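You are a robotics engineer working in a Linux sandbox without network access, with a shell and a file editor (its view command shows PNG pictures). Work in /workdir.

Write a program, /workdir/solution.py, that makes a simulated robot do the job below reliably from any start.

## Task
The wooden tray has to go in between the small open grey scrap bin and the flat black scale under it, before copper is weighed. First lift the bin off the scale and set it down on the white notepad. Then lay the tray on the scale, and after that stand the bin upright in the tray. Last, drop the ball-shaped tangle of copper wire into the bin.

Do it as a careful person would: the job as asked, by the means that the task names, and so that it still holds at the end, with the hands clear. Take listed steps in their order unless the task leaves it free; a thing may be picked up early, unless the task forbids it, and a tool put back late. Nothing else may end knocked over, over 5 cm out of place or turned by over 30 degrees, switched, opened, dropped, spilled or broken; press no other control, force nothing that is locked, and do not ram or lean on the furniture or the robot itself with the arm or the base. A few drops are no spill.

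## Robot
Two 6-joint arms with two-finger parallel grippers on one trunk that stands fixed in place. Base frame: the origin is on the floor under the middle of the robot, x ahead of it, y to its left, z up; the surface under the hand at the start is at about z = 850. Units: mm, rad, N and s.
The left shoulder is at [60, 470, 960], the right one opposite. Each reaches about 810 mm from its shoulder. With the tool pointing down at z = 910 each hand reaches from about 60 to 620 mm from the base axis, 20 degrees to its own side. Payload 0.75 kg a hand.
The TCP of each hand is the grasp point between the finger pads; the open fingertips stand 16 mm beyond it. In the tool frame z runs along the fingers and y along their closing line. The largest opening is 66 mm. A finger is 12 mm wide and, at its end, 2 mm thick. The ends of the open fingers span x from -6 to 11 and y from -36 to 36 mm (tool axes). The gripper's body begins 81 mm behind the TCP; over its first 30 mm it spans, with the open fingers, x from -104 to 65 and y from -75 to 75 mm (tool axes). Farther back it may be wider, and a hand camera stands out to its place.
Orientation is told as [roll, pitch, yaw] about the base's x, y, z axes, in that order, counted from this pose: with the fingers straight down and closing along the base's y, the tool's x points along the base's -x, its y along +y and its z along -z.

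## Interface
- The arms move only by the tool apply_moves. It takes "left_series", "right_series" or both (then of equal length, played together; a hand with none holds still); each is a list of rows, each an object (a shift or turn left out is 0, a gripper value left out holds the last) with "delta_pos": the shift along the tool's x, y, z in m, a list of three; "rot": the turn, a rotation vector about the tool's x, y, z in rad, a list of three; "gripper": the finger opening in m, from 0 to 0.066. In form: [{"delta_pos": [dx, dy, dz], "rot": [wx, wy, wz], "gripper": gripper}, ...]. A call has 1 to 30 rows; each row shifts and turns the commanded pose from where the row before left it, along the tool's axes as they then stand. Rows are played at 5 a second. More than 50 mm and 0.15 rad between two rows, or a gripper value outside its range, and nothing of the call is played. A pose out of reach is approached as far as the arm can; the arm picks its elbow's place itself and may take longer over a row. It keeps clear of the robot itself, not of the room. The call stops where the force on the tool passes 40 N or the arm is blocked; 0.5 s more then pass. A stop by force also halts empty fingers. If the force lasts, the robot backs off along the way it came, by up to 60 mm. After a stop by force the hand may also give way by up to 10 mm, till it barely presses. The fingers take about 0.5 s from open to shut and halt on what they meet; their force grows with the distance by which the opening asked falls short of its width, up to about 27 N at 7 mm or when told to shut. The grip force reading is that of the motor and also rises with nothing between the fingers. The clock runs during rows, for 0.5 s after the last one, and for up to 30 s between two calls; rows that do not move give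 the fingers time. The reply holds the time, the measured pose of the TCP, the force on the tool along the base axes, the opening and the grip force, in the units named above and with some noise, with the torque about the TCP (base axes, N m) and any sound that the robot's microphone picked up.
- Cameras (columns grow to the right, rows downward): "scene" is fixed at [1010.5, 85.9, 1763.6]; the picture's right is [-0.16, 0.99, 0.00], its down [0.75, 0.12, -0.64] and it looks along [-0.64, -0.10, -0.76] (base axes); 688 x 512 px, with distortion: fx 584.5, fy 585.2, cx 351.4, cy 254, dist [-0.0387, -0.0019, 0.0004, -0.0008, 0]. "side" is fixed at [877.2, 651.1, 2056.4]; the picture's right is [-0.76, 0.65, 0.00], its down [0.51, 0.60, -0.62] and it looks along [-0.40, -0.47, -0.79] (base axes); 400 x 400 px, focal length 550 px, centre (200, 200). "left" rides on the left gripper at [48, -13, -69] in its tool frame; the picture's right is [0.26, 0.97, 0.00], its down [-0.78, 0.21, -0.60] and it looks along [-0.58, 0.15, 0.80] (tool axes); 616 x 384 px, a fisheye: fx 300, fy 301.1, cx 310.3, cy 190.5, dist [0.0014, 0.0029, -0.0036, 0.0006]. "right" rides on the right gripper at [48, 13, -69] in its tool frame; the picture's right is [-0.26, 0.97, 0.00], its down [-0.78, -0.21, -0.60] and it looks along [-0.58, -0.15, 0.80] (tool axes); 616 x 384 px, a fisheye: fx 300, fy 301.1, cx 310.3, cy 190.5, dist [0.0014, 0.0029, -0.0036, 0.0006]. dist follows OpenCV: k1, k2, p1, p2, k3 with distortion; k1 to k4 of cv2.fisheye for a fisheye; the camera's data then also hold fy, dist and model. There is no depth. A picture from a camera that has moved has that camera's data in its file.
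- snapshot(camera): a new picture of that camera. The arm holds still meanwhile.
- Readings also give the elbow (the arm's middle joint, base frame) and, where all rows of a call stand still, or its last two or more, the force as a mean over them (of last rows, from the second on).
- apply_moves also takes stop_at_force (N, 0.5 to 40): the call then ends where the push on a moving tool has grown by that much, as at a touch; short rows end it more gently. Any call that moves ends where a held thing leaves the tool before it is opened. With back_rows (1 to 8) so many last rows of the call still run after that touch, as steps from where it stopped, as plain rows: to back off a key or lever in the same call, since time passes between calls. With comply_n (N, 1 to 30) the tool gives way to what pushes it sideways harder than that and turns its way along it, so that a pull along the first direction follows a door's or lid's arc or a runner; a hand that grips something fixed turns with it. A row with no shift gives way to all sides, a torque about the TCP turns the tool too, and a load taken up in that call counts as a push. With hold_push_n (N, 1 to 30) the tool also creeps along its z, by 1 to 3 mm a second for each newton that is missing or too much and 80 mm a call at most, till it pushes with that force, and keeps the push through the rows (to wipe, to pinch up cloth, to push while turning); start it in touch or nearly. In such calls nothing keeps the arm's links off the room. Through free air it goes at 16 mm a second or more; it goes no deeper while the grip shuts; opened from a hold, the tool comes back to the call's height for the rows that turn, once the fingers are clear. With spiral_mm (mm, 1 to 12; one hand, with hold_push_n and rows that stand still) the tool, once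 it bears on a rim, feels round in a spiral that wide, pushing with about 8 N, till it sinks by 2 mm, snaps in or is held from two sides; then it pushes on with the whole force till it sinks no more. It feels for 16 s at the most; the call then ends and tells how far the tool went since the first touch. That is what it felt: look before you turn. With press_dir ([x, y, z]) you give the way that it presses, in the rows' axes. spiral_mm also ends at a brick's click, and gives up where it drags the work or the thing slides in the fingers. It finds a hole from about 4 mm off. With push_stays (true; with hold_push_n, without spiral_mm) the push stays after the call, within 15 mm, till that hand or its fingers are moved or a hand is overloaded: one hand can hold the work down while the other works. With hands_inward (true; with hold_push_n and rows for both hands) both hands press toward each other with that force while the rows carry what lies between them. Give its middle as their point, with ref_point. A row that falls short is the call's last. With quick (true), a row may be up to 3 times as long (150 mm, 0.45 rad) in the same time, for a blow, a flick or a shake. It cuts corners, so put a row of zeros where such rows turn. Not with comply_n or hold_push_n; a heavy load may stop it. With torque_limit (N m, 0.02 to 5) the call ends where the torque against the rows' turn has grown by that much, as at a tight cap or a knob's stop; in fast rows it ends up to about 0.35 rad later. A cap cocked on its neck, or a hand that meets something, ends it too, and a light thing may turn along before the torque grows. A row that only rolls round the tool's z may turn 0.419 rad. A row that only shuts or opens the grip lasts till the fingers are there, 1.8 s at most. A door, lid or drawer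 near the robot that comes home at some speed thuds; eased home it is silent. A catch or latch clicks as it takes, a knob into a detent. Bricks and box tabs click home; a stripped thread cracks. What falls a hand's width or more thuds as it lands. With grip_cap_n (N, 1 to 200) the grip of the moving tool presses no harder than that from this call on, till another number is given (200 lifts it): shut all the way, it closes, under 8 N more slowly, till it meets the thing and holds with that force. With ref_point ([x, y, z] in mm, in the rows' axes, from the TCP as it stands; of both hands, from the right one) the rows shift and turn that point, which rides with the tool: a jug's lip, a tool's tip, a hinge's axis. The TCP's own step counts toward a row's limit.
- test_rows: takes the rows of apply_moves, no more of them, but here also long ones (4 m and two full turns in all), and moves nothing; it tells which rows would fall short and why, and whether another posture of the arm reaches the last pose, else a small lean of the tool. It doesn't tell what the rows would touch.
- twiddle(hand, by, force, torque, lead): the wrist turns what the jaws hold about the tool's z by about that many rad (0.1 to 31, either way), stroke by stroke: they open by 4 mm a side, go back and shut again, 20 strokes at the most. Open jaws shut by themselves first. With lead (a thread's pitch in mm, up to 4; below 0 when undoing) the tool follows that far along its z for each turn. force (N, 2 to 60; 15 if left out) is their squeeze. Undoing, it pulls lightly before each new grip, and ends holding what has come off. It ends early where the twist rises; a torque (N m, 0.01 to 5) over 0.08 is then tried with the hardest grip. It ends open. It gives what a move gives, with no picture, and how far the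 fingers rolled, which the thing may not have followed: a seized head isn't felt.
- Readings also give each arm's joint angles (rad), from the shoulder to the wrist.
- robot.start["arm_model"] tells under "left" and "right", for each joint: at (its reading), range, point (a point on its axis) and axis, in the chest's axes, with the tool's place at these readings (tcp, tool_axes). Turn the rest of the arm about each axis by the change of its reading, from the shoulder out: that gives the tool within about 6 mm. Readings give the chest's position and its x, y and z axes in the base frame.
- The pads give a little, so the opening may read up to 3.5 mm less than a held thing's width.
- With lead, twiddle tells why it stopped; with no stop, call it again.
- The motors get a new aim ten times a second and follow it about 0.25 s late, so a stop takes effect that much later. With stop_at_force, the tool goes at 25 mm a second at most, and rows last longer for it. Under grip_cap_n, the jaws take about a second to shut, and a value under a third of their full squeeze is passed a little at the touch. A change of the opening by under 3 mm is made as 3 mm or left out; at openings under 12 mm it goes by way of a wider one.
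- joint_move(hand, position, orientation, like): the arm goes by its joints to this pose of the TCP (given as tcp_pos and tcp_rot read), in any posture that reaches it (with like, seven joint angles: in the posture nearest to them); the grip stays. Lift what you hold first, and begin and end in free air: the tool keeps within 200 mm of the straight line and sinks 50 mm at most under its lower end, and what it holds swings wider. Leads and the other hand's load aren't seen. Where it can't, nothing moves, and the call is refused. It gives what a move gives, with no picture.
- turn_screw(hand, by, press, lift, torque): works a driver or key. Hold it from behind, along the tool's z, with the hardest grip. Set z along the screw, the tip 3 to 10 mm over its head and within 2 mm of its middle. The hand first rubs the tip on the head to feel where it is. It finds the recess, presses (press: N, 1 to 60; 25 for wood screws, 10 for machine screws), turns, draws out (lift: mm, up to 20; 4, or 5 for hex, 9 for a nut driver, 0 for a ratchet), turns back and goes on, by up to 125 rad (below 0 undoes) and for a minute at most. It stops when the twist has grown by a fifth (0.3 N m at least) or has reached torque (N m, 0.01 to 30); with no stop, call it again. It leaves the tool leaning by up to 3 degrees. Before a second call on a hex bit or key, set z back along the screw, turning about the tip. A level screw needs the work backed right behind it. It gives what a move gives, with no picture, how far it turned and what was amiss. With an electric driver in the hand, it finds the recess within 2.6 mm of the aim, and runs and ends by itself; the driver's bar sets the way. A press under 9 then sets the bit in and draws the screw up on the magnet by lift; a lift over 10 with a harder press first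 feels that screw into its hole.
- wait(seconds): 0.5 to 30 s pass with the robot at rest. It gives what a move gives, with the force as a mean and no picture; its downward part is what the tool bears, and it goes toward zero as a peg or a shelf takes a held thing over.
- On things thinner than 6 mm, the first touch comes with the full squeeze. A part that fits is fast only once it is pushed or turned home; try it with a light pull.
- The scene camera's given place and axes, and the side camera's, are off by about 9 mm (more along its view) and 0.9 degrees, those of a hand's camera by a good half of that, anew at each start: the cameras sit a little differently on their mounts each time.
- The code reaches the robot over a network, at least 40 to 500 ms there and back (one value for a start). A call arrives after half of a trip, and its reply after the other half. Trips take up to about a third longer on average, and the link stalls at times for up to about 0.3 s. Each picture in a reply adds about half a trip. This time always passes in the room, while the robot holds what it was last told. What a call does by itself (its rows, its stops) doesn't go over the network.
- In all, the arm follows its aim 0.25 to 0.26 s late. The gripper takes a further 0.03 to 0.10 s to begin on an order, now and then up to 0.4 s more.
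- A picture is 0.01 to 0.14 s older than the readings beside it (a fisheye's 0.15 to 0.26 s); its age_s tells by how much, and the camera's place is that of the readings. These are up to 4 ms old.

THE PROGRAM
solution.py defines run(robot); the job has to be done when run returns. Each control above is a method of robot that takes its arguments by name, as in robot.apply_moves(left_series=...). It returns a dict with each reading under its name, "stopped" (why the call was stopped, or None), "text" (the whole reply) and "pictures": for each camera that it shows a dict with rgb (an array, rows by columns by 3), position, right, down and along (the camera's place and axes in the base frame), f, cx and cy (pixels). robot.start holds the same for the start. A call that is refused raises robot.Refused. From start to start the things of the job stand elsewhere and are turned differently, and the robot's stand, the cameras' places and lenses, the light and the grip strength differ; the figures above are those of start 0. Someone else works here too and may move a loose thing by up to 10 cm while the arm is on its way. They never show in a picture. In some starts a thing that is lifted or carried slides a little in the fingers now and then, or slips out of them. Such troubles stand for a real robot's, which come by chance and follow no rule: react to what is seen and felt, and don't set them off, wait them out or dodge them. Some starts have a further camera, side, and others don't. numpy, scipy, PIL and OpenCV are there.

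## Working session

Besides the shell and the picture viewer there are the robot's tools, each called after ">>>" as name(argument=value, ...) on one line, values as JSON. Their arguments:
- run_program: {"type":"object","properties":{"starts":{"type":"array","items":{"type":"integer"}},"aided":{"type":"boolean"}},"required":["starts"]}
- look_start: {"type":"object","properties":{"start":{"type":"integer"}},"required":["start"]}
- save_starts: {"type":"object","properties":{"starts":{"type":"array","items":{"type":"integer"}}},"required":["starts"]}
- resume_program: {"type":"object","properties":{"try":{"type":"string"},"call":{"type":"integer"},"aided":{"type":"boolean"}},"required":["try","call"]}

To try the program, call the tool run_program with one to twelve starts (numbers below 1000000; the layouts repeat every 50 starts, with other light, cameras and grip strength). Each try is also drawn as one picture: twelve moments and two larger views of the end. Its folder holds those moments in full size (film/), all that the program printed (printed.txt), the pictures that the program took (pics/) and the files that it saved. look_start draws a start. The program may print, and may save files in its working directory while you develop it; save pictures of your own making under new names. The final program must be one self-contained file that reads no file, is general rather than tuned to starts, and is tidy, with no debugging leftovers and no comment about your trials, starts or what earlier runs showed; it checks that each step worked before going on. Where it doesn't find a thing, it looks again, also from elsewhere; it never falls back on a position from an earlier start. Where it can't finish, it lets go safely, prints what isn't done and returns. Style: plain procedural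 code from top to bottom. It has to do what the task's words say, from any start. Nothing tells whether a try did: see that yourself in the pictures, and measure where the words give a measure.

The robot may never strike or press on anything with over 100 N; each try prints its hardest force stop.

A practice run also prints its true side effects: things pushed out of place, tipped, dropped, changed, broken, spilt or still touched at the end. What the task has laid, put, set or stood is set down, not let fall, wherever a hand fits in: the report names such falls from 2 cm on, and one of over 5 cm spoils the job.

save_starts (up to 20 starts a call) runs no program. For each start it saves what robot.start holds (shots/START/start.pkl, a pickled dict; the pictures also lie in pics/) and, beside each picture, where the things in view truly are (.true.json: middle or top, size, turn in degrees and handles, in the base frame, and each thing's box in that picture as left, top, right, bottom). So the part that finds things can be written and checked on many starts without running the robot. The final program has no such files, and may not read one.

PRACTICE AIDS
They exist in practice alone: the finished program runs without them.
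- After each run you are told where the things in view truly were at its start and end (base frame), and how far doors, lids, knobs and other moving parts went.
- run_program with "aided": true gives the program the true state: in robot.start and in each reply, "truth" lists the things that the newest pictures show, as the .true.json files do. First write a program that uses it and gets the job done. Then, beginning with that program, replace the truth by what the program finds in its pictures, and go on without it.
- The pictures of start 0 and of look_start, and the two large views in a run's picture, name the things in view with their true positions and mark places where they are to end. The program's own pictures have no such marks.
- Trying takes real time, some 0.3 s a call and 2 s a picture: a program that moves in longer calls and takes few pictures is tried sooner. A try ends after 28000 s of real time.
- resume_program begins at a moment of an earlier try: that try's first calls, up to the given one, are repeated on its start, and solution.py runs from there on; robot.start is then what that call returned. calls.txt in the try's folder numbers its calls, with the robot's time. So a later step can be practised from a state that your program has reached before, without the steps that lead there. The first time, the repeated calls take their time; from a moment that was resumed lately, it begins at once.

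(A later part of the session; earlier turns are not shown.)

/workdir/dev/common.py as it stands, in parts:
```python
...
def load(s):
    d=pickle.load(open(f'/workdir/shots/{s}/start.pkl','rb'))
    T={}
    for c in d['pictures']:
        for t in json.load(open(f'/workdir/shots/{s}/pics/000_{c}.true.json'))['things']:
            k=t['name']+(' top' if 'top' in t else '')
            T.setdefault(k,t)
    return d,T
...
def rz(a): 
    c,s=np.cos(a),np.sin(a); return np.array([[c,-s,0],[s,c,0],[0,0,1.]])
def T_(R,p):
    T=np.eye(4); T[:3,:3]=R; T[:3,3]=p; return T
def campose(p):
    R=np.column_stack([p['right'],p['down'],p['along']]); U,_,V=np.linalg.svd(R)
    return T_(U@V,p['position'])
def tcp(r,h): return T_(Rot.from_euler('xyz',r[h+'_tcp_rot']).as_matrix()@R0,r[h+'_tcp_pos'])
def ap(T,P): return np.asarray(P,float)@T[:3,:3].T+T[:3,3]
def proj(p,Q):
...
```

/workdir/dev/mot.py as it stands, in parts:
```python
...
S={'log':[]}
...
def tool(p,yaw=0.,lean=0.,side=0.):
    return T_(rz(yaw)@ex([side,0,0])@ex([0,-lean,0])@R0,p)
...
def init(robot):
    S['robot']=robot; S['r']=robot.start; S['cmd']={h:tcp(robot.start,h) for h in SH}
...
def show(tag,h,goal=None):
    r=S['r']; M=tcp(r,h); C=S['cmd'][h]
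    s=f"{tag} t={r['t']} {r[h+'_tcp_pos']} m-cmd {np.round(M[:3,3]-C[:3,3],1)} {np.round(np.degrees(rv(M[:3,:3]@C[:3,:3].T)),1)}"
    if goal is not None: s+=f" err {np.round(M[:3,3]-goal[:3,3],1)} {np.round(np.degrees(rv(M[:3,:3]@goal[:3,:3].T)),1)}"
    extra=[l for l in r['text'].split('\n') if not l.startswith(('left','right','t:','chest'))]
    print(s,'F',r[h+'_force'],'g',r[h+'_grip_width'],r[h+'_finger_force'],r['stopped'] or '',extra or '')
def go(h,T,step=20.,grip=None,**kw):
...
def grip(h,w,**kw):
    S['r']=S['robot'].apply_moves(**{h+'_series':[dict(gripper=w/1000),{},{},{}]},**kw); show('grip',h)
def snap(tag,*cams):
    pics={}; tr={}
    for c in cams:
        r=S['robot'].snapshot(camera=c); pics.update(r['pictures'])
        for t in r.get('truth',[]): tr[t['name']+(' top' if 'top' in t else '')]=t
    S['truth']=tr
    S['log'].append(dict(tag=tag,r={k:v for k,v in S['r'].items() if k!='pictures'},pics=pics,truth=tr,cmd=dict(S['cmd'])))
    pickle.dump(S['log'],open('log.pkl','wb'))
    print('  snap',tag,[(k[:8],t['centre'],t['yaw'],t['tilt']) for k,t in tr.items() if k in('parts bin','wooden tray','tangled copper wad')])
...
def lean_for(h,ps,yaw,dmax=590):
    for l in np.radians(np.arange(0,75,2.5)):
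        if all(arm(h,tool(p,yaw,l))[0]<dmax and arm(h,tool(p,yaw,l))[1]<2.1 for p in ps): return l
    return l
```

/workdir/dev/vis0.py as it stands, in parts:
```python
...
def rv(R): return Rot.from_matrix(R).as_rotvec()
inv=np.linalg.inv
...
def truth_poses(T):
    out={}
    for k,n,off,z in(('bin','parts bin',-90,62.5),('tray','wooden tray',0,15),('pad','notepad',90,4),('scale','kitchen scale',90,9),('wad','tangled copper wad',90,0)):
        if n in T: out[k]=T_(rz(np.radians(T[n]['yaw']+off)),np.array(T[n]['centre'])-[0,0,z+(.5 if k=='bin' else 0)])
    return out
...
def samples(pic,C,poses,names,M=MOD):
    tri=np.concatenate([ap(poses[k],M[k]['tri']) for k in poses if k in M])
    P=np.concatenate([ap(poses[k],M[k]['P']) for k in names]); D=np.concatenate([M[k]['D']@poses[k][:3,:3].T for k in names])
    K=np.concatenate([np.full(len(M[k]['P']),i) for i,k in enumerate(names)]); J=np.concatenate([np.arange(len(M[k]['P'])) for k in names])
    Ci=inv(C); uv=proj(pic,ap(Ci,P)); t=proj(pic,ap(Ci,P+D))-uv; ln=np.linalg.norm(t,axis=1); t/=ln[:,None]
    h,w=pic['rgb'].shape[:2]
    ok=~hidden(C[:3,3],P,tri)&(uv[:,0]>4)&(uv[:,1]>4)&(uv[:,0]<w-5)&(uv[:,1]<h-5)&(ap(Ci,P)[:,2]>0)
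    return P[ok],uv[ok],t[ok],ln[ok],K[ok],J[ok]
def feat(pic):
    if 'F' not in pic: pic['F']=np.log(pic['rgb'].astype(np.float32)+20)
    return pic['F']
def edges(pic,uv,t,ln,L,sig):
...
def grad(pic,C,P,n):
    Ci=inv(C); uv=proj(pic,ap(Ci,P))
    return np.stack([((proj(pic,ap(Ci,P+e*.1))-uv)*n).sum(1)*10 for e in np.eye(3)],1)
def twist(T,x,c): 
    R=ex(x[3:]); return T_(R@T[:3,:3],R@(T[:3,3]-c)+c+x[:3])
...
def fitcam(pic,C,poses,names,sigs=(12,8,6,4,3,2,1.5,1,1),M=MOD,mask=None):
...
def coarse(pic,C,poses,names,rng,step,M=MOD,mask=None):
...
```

View /workdir/dev/a.jpg

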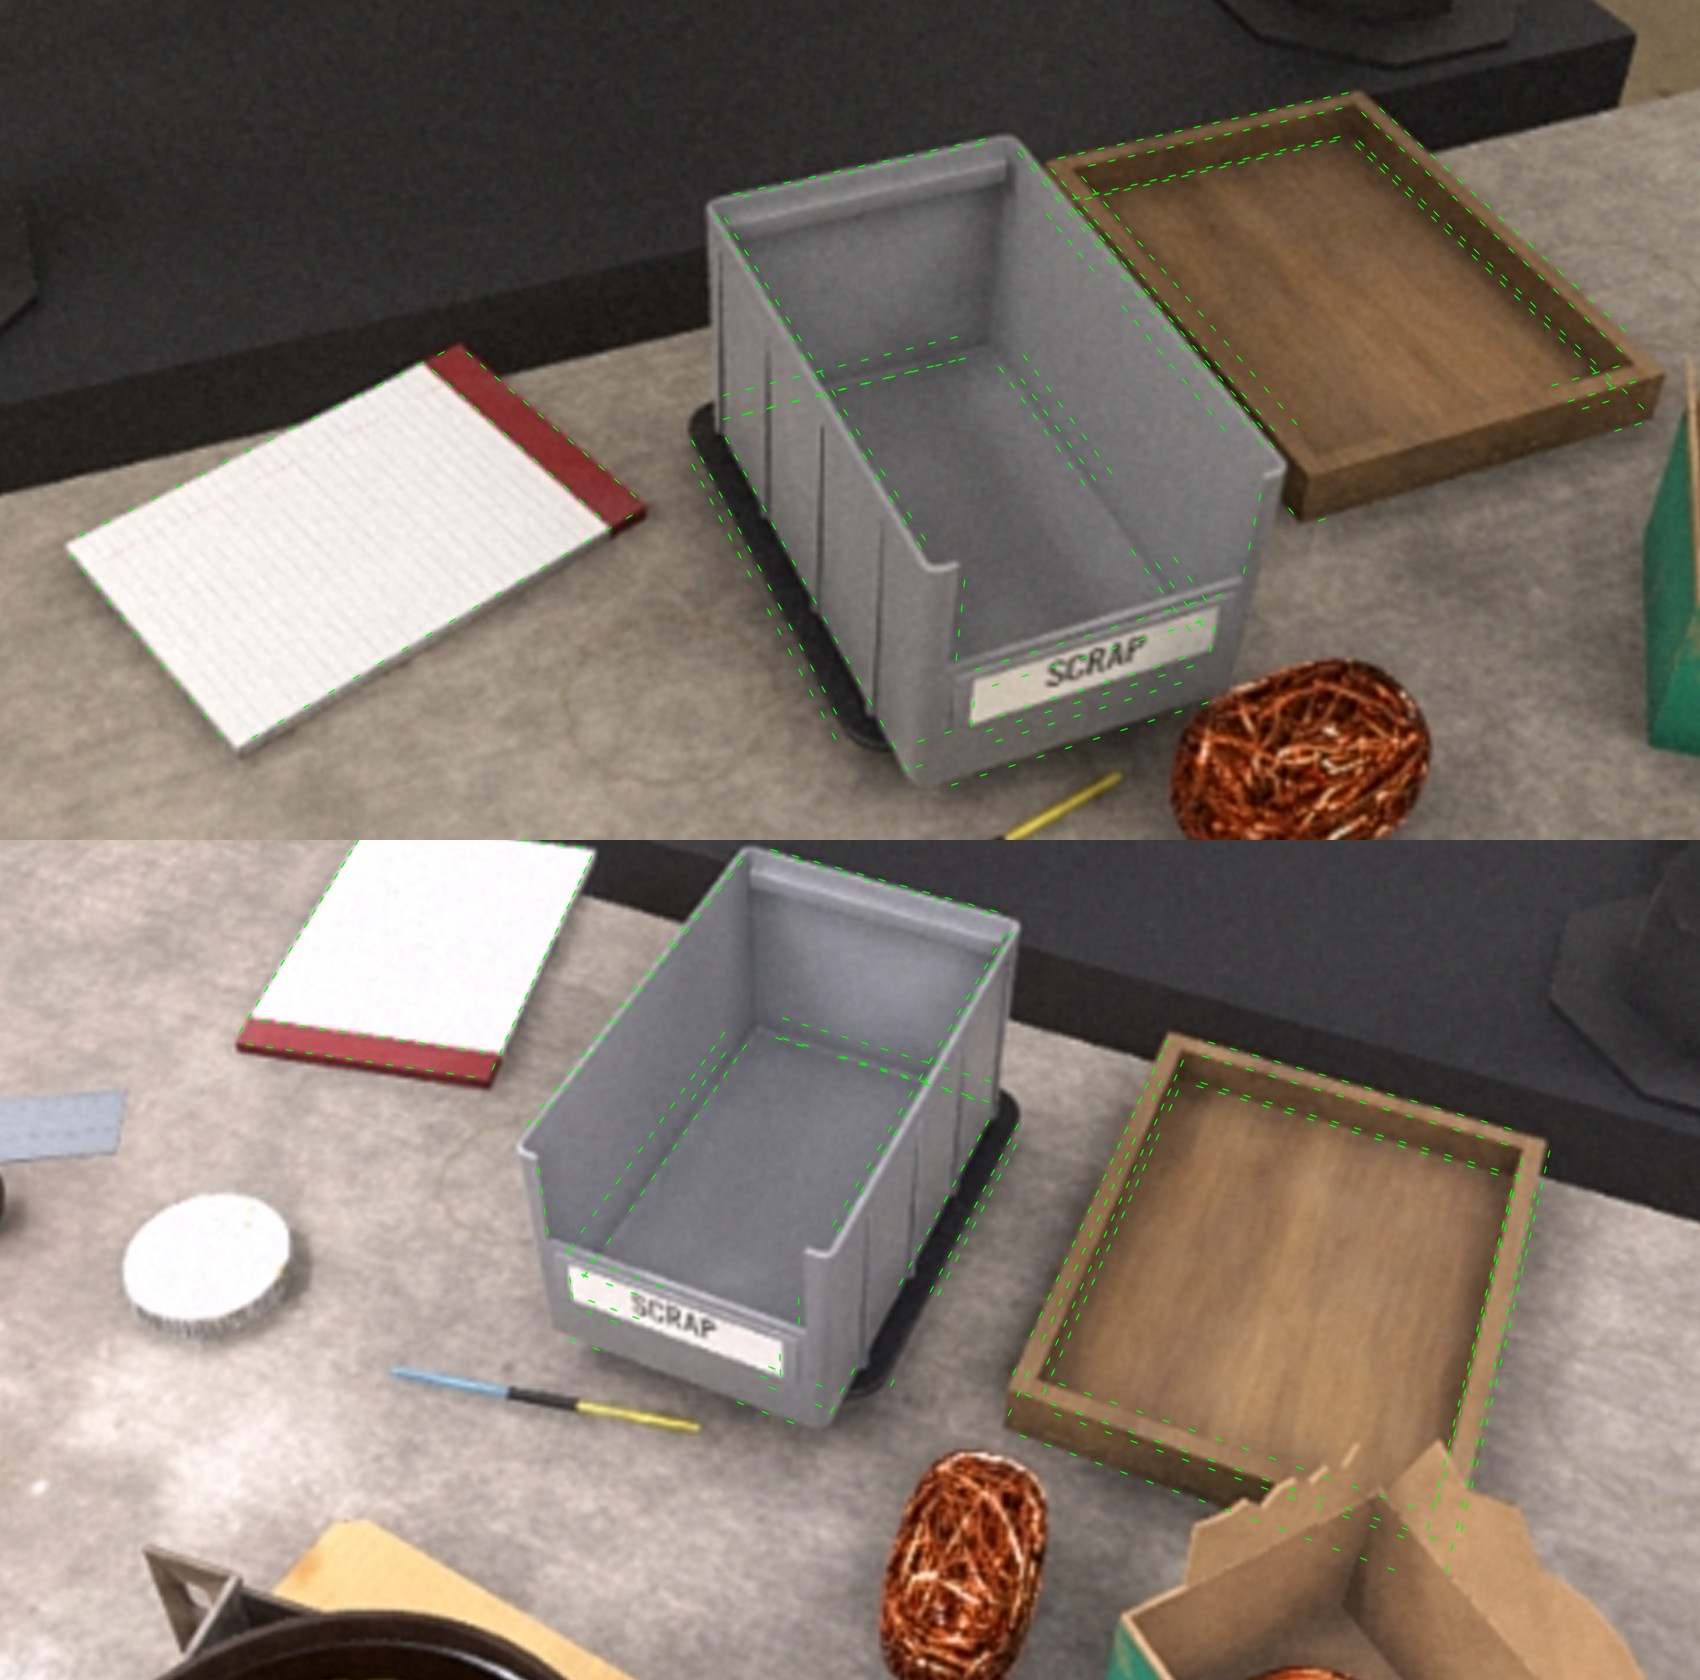

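```bash
cd /workdir/dev; sed -i '/u,v=-u,-v/d' vis0.py; cat > dims.py <<'E'
from vis0 import *
np.set_printoptions(precision=2,suppress=True,linewidth=160)
PAR=dict(bin=np.array([117,73,125,113,69,3,64,63,30,54,52.]),tray=np.array([130,100,30,12,8.]),pad=np.array([105,74,8,85.]),scale=np.array([110,85,18,8.]))
FN=dict(bin=bin_model,tray=tray_model,pad=pad_model,scale=scale_model); N=list(FN)
V=[]
for s in range(40):
    d,T=load(s); X=truth_poses(T)
    for c in('scene','side'):
        p=d['pictures'][c]; C=coarse(p,campose(p),X,N,.04,.006); C,q=fitcam(p,C,X,N,(4,3,2,1.5,1,1,1)); V.append([p,C,X,s,c,q])
print(np.array([v[5] for v in V]))
idx=np.cumsum([0]+[len(PAR[k]) for k in N])
for it in range(8):
    M={k:FN[k](PAR[k]) for k in N}
    dP={k:np.stack([(FN[k](PAR[k]+e*1e-4)['P']-M[k]['P'])*1e4 for e in np.eye(len(PAR[k]))],-1) for k in N}
    H=np.eye(idx[-1])*.5; b=np.zeros(idx[-1]); st={}
    for v in V:
        p,C,X=v[:3]; C,q=fitcam(p,C,X,N,(1.5,1),M); v[1]=C
        P,uv,t,ln,K,J=samples(p,C,X,N,M); n,d,w=edges(p,uv,t,ln,4,1.5); g=grad(p,C,P,n)
        A=-np.hstack([g,np.cross(P-C[:3,3],g)]); B=np.zeros((len(P),idx[-1]))
        for i,k in enumerate(N):
            m=K==i; B[m,idx[i]:idx[i+1]]=np.einsum('ni,nij->nj',g[m]@X[k][:3,:3],dP[k][J[m]])
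            for e,dd,ww in zip(M[k]['I'][J[m]],d[m],w[m]): st.setdefault((k,e),[]).append((dd,ww))
        w=w/(1+(d/.7)**2); AA=np.linalg.inv(A.T@(A*w[:,None])); AB=A.T@(B*w[:,None])
        H+=B.T@(B*w[:,None])-AB.T@AA@AB; b+=B.T@(w*d)-AB.T@AA@(A.T@(w*d))
    H[2,2]+=1e5; H[idx[1],idx[1]]+=1e5; H[idx[1]+2,idx[1]+2]+=1e5
    x=np.linalg.solve(H,b)
    for i,k in enumerate(N): PAR[k]+=x[idx[i]:idx[i+1]]
print(PAR)
for k in sorted(st):
    a=np.array(st[k]); print(k,len(a),'med %.2f mad %.2f w %.2f'%(np.median(a[:,0]),np.median(np.abs(a[:,0])),a[:,1].mean()))
pickle.dump({(v[3],v[4]):v[1] for v in V},open('cams.pkl','wb'))
E=np.array([np.r_[v[1][:3,3]-v[0]['position'],np.degrees(rv(campose(v[0])[:3,:3].T@v[1][:3,:3]))] for v in V]); print(E.mean(0),E.std(0))
E
time python3 dims.py
```

```text
[0.67 0.74 0.67 0.7  0.7  0.75 0.68 0.73 0.65 0.73 0.67 0.75 0.65 0.74 0.68 0.74 0.64 0.74 0.64 0.72 0.64 0.75 0.68 0.74 0.64 0.65 0.67 0.69 0.66 0.75 0.67
 0.75 0.63 0.75 0.65 0.75 0.63 0.74 0.65 0.77 0.6  0.61 0.62 0.72 0.64 0.74 0.64 0.68 0.62 0.71 0.7  0.72 0.64 0.74 0.63 0.73 0.65 0.72 0.67 0.77 0.66 0.74
 0.67 0.76 0.67 0.72 0.63 0.77 0.63 0.69 0.66 0.73 0.64 0.73 0.62 0.64 0.64 0.69 0.66 0.73]
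{'bin': array([117.93,  72.13, 125.  , 113.44,  71.5 ,   0.02,  67.71,  62.72,  32.04,  58.35,  52.82]), 'tray': array([130.  ,  99.91,  29.99,  10.12,   8.08]), 'pad': array([105.31,  74.67,   6.65,  84.03]), 'scale': array([110.75,  83.83,  12.62,  12.62])}
('bin', np.int64(0)) 1440 med -0.09 mad 0.17 w 0.80
('bin', np.int64(1)) 880 med 0.00 mad 0.10 w 0.87
('bin', np.int64(2)) 1440 med -0.01 mad 0.10 w 0.86
('bin', np.int64(3)) 1440 med -0.08 mad 0.17 w 0.80
('bin', np.int64(4)) 880 med 0.01 mad 0.10 w 0.87
('bin', np.int64(5)) 1440 med -0.01 mad 0.10 w 0.86
('bin', np.int64(6)) 1321 med -0.08 mad 0.26 w 0.76
('bin', np.int64(7)) 646 med 0.37 mad 0.51 w 0.54
('bin', np.int64(8)) 1334 med 0.07 mad 0.26 w 0.79
('bin', np.int64(9)) 875 med -0.16 mad 0.18 w 0.78
('bin', np.int64(10)) 317 med 0.08 mad 0.23 w 0.66
('bin', np.int64(11)) 320 med 0.09 mad 0.15 w 0.77
('bin', np.int64(12)) 798 med 0.02 mad 0.13 w 0.77
('bin', np.int64(13)) 632 med 0.05 mad 0.19 w 0.89
('bin', np.int64(14)) 158 med 0.03 mad 0.49 w 0.88
('bin', np.int64(15)) 639 med -0.01 mad 0.12 w 0.84
('bin', np.int64(16)) 159 med 0.08 mad 0.54 w 0.88
('pad', np.int64(0)) 1318 med 0.00 mad 0.11 w 0.89
('pad', np.int64(1)) 865 med 0.07 mad 0.13 w 0.90
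('pad', np.int64(2)) 1321 med 0.02 mad 0.11 w 0.88
('pad', np.int64(3)) 929 med -0.07 mad 0.14 w 0.87
('pad', np.int64(4)) 943 med 0.03 mad 0.12 w 0.93
('scale', np.int64(0)) 618 med 0.02 mad 0.11 w 0.90
('scale', np.int64(1)) 9 med 0.06 mad 0.14 w 0.92
('scale', np.int64(2)) 585 med -0.05 mad 0.10 w 0.91
('scale', np.int64(4)) 618 med 0.02 mad 0.11 w 0.90
('scale', np.int64(5)) 9 med 0.06 mad 0.14 w 0.92
('scale', np.int64(6)) 585 med -0.05 mad 0.10 w 0.91
('tray', np.int64(0)) 1673 med 0.04 mad 0.13 w 0.81
('tray', np.int64(1)) 1227 med 0.03 mad 0.14 w 0.79
('tray', np.int64(2)) 1661 med 0.06 mad 0.15 w 0.80
('tray', np.int64(3)) 1234 med 0.01 mad 0.13 w 0.80
('tray', np.int64(4)) 786 med -0.13 mad 0.16 w 0.84
('tray', np.int64(5)) 591 med -0.12 mad 0.18 w 0.82
('tray', np.int64(6)) 710 med -0.08 mad 0.16 w 0.85
('tray', np.int64(7)) 371 med -0.14 mad 0.24 w 0.84
('tray', np.int64(8)) 1517 med 0.00 mad 0.14 w 0.80
('tray', np.int64(9)) 1093 med -0.02 mad 0.14 w 0.80
('tray', np.int64(10)) 1511 med 0.00 mad 0.12 w 0.83
('tray', np.int64(11)) 1104 med -0.04 mad 0.13 w 0.86
('tray', np.int64(12)) 736 med 0.01 mad 0.12 w 0.80
('tray', np.int64(13)) 518 med 0.07 mad 0.17 w 0.78
('tray', np.int64(14)) 833 med -0.02 mad 0.15 w 0.73
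('tray', np.int64(15)) 681 med 0.02 mad 0.13 w 0.80
[-1.85 -0.47  0.61 -0.21  0.03 -0.09] [8.12 5.02 8.29 0.52 0.42 0.51]
real	0m17.135s
user	0m16.701s
sys	0m0.688s
```

```bash
cd /workdir/dev; cat > fing.py <<'E'
from vis0 import *
from scipy.optimize import least_squares
np.set_printoptions(precision=2,suppress=True,linewidth=160)
d,T=load(0); p=d['pictures']['right']
def mount(h):
    s=1 if h=='left' else -1
    R=np.array([[.2563*s,-.7757,-.5768],[.9666,.2055*s,.153*s],[0,-.5968,.8024]]); U,_,V=np.linalg.svd(R)
    return T_(U@V,[48,-13*s,-69])
if __name__=='__main__':
    pts=[('A2',-1,66,341,253),('A2',-1,40,394,238),('A2',-1,20,439,228),('A',1,66,640,184),('A',1,40,581,196),('B',-1,66,356,285),('B',-1,40,409,273),('B',-1,20,451,266),('B',1,66,640,226)]
    lns=[('C',-1,66,122,415),('C',-1,66,250,317),('C',-1,40,276,325),('C',-1,40,176,405),('C',-1,20,295,339),('C',-1,20,230,409),('C',-1,0,306,374),('D',-1,66,325,570),('D',-1,40,389,570),('D',-1,20,443,564),
     ('C',1,66,900,260),('C',1,40,856,285),('C',1,20,790,301),('C',1,0,706,326),('D',1,66,770,545),('D',1,40,694,570)]
    def res(x):
        C=mount('right'); C[:3,3]+=x[:3]; Ci=inv(C)
        G=dict(A=np.array([x[3],0,16]),A2=np.array([x[3],x[4],16]),B=np.array([x[5],0,16]),C=np.array([x[6],x[7],-25]),D=np.array([x[8],x[9],-45]))
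        f=lambda P,s,w:proj(p,ap(Ci,(P+[0,w/2,0])*[1,s,1]))
        r=[f(G[k],s,w)-(np.array([u,v])/1.5-.17) for k,s,w,u,v in pts]
        for k,s,w,u,v in lns:
            a=G['A2' if k=='C' else 'B']; L=f(a+np.linspace(0,1.6,800)[:,None]*(G[k]-a),s,w); q=np.array([u,v])/1.5-.17
            i=np.linalg.norm(L[:-1]-q,axis=1).argmin(); t=L[i+1]-L[i]; e=q-L[i]; r.append([(t[0]*e[1]-t[1]*e[0])/np.linalg.norm(t)])
        return np.concatenate(r+[x[:1]*.1])
    o=least_squares(res,[0,0,0,6,2,-6,14,15,-20,1.]); print(o.x,o.fun)
E
python3 fing.py
```

```text
[  0.    -5.35   2.55   4.91  -0.37  -4.89  12.76  19.29 -23.51   4.4 ] [-0.56 -0.58  0.1   0.23 -0.19 -0.36 -1.86  0.25 -2.12  0.22 -0.41  1.17 -1.13  1.26 -0.77 -0.45 -0.09 -1.01  0.55 -0.54  1.05  1.63  2.1  -5.25  1.15 -0.74
  0.83  2.76  1.74 -0.75 -2.45  1.37  0.67  1.84  0.  ]
```

```bash
cd /workdir/dev; cat > fing2.py <<'E'
from fing import *
def fpts(x,w):
    A=np.array([x[0],x[1],x[2]]); B=np.array([x[3],x[4],x[5]]); A2=np.array([x[6],x[7],16]); C=np.array([x[8],x[9],-20]); D=np.array([x[10],x[11],-45])
    P=[];Dd=[];I=[];Sg=[]
    for s in(1,-1):
        for k,(a,b,n) in enumerate(((C,A2,12),(A,B,4),(B,D,16))):
            a,b=[(q+[0,w/2,0])*[1,s,1] for q in(a,b)]
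            for f in np.linspace(.06 if k!=1 else .2,.94 if k!=1 else .8,n): P.append(a+f*(b-a)); Dd.append((b-a)/np.linalg.norm(b-a)); I.append(k+3*(s<0)); Sg.append(s)
    return np.array(P),np.array(Dd),np.array(I),np.array(Sg)
def meas(p,C,x,w,sig):
    P,D,I,Sg=fpts(x,w); Ci=inv(C); uv=proj(p,ap(Ci,P)); t=proj(p,ap(Ci,P+D))-uv; t/=np.linalg.norm(t,axis=1)[:,None]
    n,d,wt=edges(p,uv,t,np.full(len(P),.6),int(2*sig+1),sig)
    wt=wt*((uv[:,1]<378)&(uv[:,0]>5)&(uv[:,0]<610))
    near=(Sg*C[1,3]>0)
    if w<60: wt=wt*~(near&(I%3>0))
    if w<10: wt=wt*(I%3==0)
    return P,I,uv,n,d,wt
def search(p,h,x):
    C=mount(h); P,D,I,Sg=fpts(x,66); Ci=inv(C); uv=proj(p,ap(Ci,P)); t=proj(p,ap(Ci,P+D))-uv; t/=np.linalg.norm(t,axis=1)[:,None]
    n=np.stack([-t[:,1],t[:,0]],1)*Sg[:,None]
    F=cv2.GaussianBlur(feat(p).mean(2),(0,0),2); G=np.dstack([cv2.Sobel(F,cv2.CV_32F,1,0),cv2.Sobel(F,cv2.CV_32F,0,1)])/8
    g=np.arange(-12,12.1,1.); O=np.stack(np.meshgrid(g,g,g),-1).reshape(-1,3)@C[:3,:3]
    u=proj(p,ap(Ci,P)[None]-O[:,None]).astype(np.float32)
    v=(cv2.remap(G,u[...,0],u[...,1],cv2.INTER_LINEAR)*n).sum(2); sc=np.tanh(v/.1).mean(1)
    C[:3,3]+=C[:3,:3]@O[sc.argmax()]; return C,sc.max(),sc.min()
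PRI=np.array([1/9,1/9,1/9]+[1/.005**2]*3)*.1
if __name__=='__main__':
    x=np.array([5,0,16,-5,0,16,5,0.5,12,17.5,-23.5,4.4])
    G=[]
    for s in range(40):
        d,T=load(s)
        for h in('left','right'):
            p=d['pictures'][h]; C,a,b=search(p,h,x); G.append([h,C,[(p,66)]])
            if s<3: print(a,b,C[:3,3]-mount(h)[:3,3])
    for l in pickle.load(open('../runs/004_start0/log.pkl','rb')):
        if l['tag']=='open':
            h=list(l['pics'])[0]; G[h=='right'][2].append((l['pics'][h],l['r'][h+'_grip_width']))
    for sig in(4,3,3,2,2,1.5,1.5,1,1,1,1,1):
        H=np.eye(12)*.02; b=np.zeros(12); keep=[]; st={}
        H[2,2]+=1e3;H[5,5]+=1e3
        for g in G:
            h,C,ps=g; As=[];Bs=[];ds=[];ws=[]
            for p,w in ps:
                P,I,uv,n,d,wt=meas(p,C,x,w,sig); gr=grad(p,C,P,n)
                dP=np.stack([(fpts(x+e*1e-3,w)[0]-P)*1e3 for e in np.eye(12)],-1)
                As.append(-np.hstack([gr,np.cross(P-C[:3,3],gr)])); Bs.append(np.einsum('ni,nij->nj',gr,dP)); ds.append(d); ws.append(wt/(1+(d/sig)**2)*(5 if w<60 else 1))
                for i,dd,ww in zip(I,d,wt):
                    if ww>0: st.setdefault((h,int(i),round(w)),[]).append(dd)
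            A,B,d,w=map(np.concatenate,(As,Bs,ds,ws)); e=np.r_[C[:3,3]-mount(h)[:3,3],rv(C[:3,:3]@mount(h)[:3,:3].T)]
            AA=inv(A.T@(A*w[:,None])+np.diag(PRI)); AB=A.T@(B*w[:,None]); Ad=A.T@(w*d)-PRI*e
            H+=B.T@(B*w[:,None])-AB.T@AA@AB; b+=B.T@(w*d)-AB.T@AA@Ad; keep.append((AA,AB,Ad))
        dx=np.linalg.solve(H,b); x=x+dx
        for g,(AA,AB,Ad) in zip(G,keep): g[1]=twist(g[1],AA@(Ad-AB@dx),g[1][:3,3])
    print(x)
    for k in sorted(st): print(k,len(st[k]),'%.2f %.2f'%(np.median(st[k]),np.median(np.abs(st[k]))),end=' | ')
    E=np.array([np.r_[C[:3,3]-mount(h)[:3,3],np.degrees(rv(C[:3,:3]@mount(h)[:3,:3].T))] for h,C,_ in G]); print();print(E[0::2].mean(0),E[1::2].mean(0),E.std(0),np.abs(E).max(0)); print(E[:4])
    pickle.dump((x,{(i//2,g[0]):g[1] for i,g in enumerate(G)}),open('mounts.pkl','wb'))
    ims=[]
    for g,k in((G[0],0),(G[19],0),(G[0],2),(G[1],3)):
        p,w=g[2][k]; im=cv2.resize(p['rgb'][:,:,::-1],None,fx=1.5,fy=1.5,interpolation=cv2.INTER_CUBIC)
        for u in proj(p,ap(inv(g[1]),fpts(x,w)[0])): cv2.circle(im,tuple(np.int32((u*1.5+.25)*16)),20,(0,255,0),-1,cv2.LINE_AA,4)
        ims.append(im)
    cv2.imwrite('a.jpg',np.vstack([np.hstack(ims[:2]),np.hstack(ims[2:])]),[1,90])
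E
time python3 fing2.py
```

```text
0.8265845721318557 -0.21215883210278483 [ 2.  4. -5.]
0.818017845397536 -0.1169980283792147 [ 0. -5.  2.]
0.8114606947806915 -0.196898456465567 [ 3.  1. -9.]
0.726177843606671 -0.14456889787839744 [ 1.  6. -3.]
0.7989036538711992 -0.16938968949848027 [-1.  4. -3.]
0.8259355404449485 -0.06154480473346481 [ 2. -2.  1.]
[-10.83   3.34  16.02  -4.47   1.15  15.97   9.9    2.98  17.57  17.31 -26.     7.  ]
('left', 0, 0) 12 -0.90 0.90 | ('left', 0, 25) 12 0.28 0.28 | ('left', 0, 45) 12 0.05 0.07 | ('left', 0, 66) 492 -0.05 0.07 | ('left', 1, 25) 4 -0.28 0.28 | ('left', 1, 45) 4 1.07 1.07 | ('left', 1, 66) 164 1.14 1.53 | ('left', 2, 25) 16 -0.10 0.14 | ('left', 2, 45) 16 -0.11 0.13 | ('left', 2, 66) 632 -0.03 0.09 | ('left', 3, 0) 12 0.28 0.28 | ('left', 3, 25) 12 -0.86 0.86 | ('left', 3, 45) 12 -0.30 0.35 | ('left', 3, 66) 492 -0.01 0.09 | ('left', 4, 66) 164 -0.03 0.29 | ('left', 5, 66) 655 -0.01 0.16 | ('right', 0, 0) 12 -0.13 0.16 | ('right', 0, 25) 12 1.13 1.13 | ('right', 0, 45) 12 0.45 0.51 | ('right', 0, 66) 492 0.01 0.08 | ('right', 1, 66) 164 0.07 0.21 | ('right', 2, 66) 654 0.01 0.08 | ('right', 3, 0) 12 0.93 0.93 | ('right', 3, 25) 12 -0.30 0.30 | ('right', 3, 45) 12 0.07 0.08 | ('right', 3, 66) 492 0.04 0.12 | ('right', 4, 25) 4 0.32 0.32 | ('right', 4, 45) 4 -0.78 0.78 | ('right', 4, 66) 162 -1.33 1.73 | ('right', 5, 25) 14 0.24 0.25 | ('right', 5, 45) 14 0.02 0.11 | ('right', 5, 66) 613 -0.01 0.09 | 
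[ 0.18 -0.59  4.5  -0.21  0.03 -0.38] [-0.16  0.49  4.91  0.07  0.06  0.24] [4.22 3.33 4.99 0.33 0.33 0.48] [10.77  8.57 18.44  0.89  0.84  1.23]
[[ 5.57  4.34  0.78  0.36 -0.01  0.2 ]
 [ 2.64 -6.31  7.86 -0.24  0.73 -0.45]
 [ 6.79 -1.04 -3.32 -0.57 -0.08 -0.63]
 [ 4.31  7.05  2.94  0.48  0.21  0.26]]
real	0m14.537s
user	0m13.556s
sys	0m1.438s
```

View /workdir/dev/a.jpg

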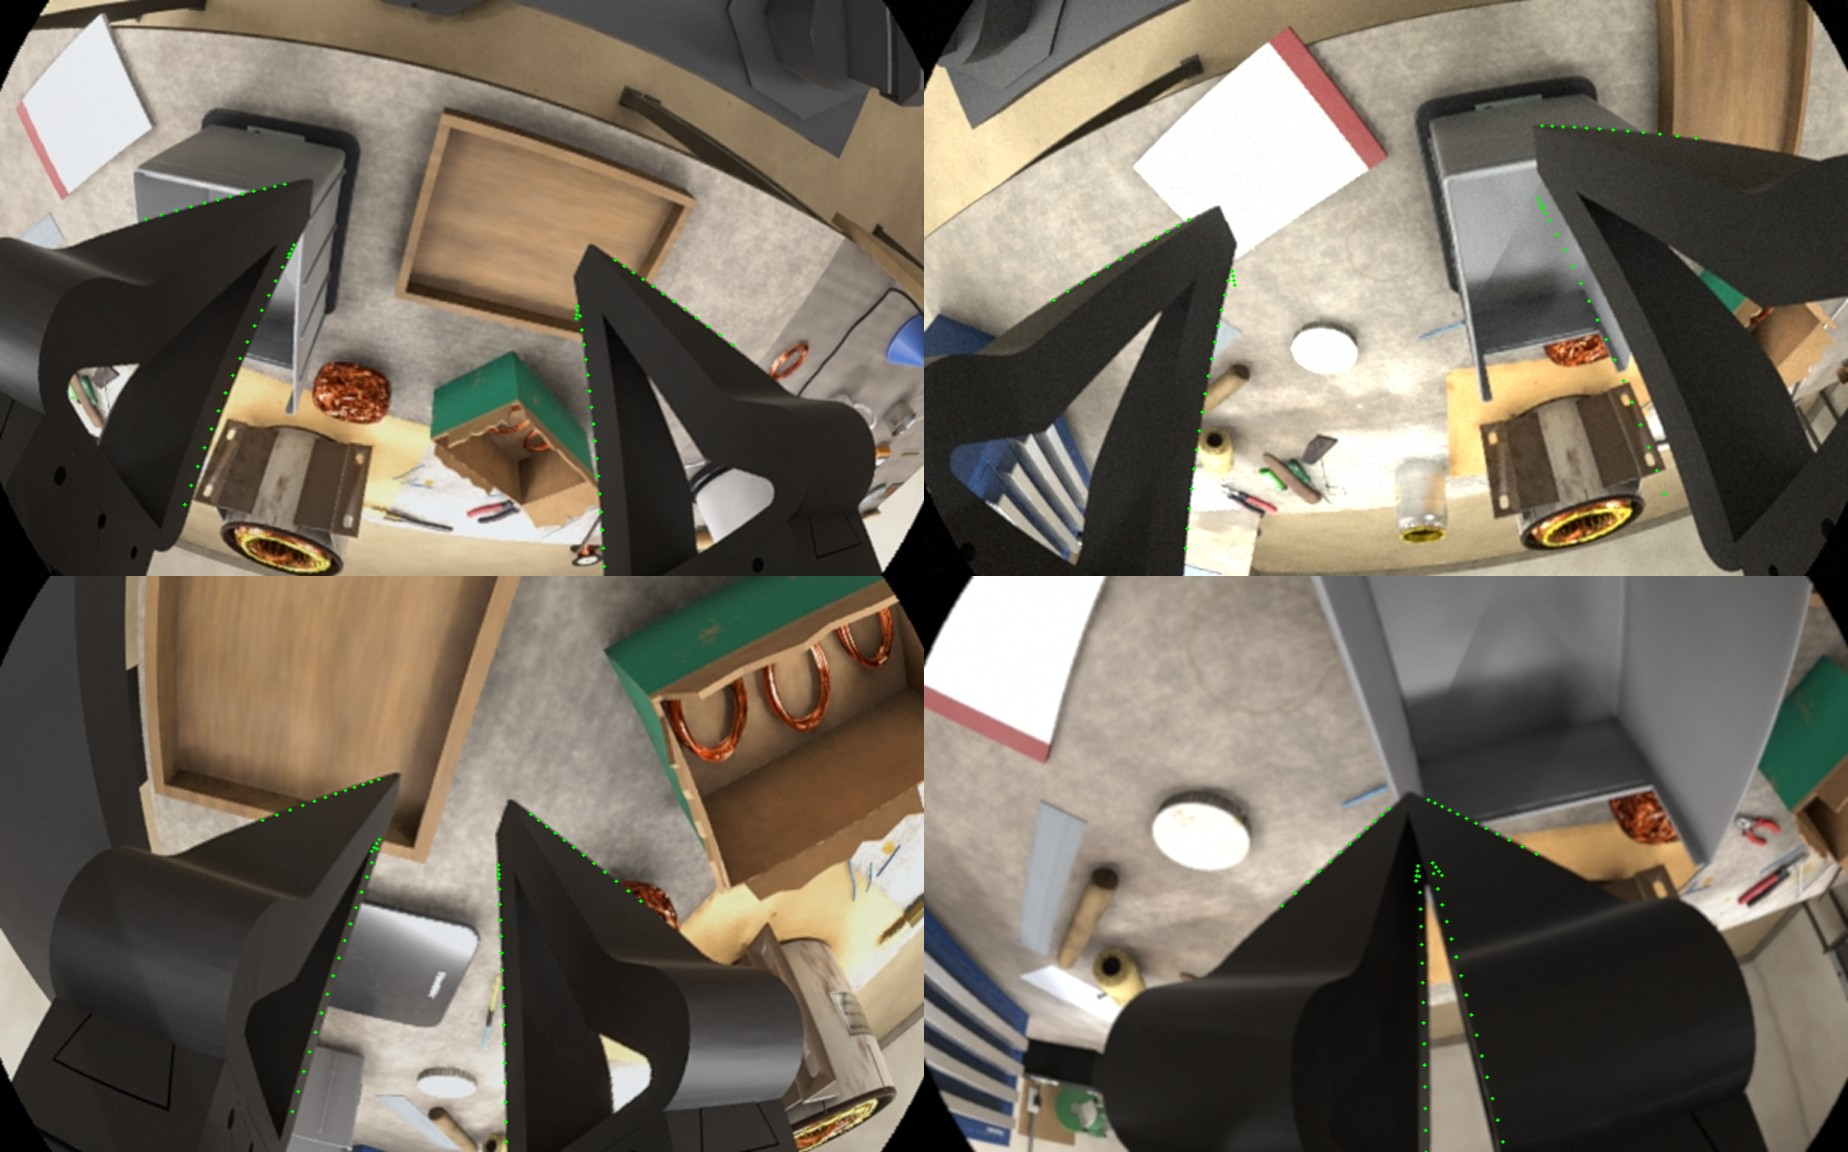

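```bash
cd /workdir; cat > solution.py <<'E'
import sys; sys.path.insert(0,'/workdir/dev')
from mot import *
def run(robot):
    init(robot); snap('start','scene','left','right')
    TT=S['truth']
    b=np.array(TT['parts bin']['centre']); n=np.array(TT['notepad']['centre']); t=np.array(TT['wooden tray']['centre']); ty=np.radians(TT['wooden tray']['yaw'])
    w=np.array(TT['tangled copper wad']['centre'])
    def visit(h,p,yaw,lean=None,tag='pose'):
        l=lean_for(h,[p],yaw) if lean is None else lean
        go(h,tool(p,yaw,l),30); S['r']=robot.wait(seconds=.5); show(tag,h); snap(tag,h)
    h='right'
    visit(h,[300,-330,1130],0,0.2)
    for o in (50,35,20,0,66): grip(h,o); snap('open',h)
    visit(h,[b[0]-60,b[1]-130,1100],0)
    visit(h,[b[0]-5,b[1]-72,1050],0)
    visit(h,[n[0],n[1]-70,1050],0,0.2)
    visit(h,[n[0]-20,n[1]-90,980],0.5,0.2)
    visit(h,[280,-430,1100],0,0)
    h='left'
    visit(h,[300,300,1130],0,0.2)
    for o in (50,35,20,0,66): grip(h,o); snap('open',h)
    ty=(ty+np.pi/2+0.4)%np.pi-np.pi/2-0.4
    g=t+rz(ty)@[0,94,0]
    visit(h,[g[0],g[1],1040],ty); visit(h,[g[0],g[1],960],ty); visit(h,[g[0],g[1],1040],ty)
    visit(h,[b[0]-80,b[1]+190,1040],-0.7); visit(h,[b[0]-60,b[1]+170,960],-0.7,0.5)
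    visit(h,[w[0]-90,w[1]+60,1040],-0.5,0.6)
    visit(h,[w[0]-50,w[1]+30,990],-0.5,None,'wad'); snap('wad','scene')
E
```

```text
(no output)
```

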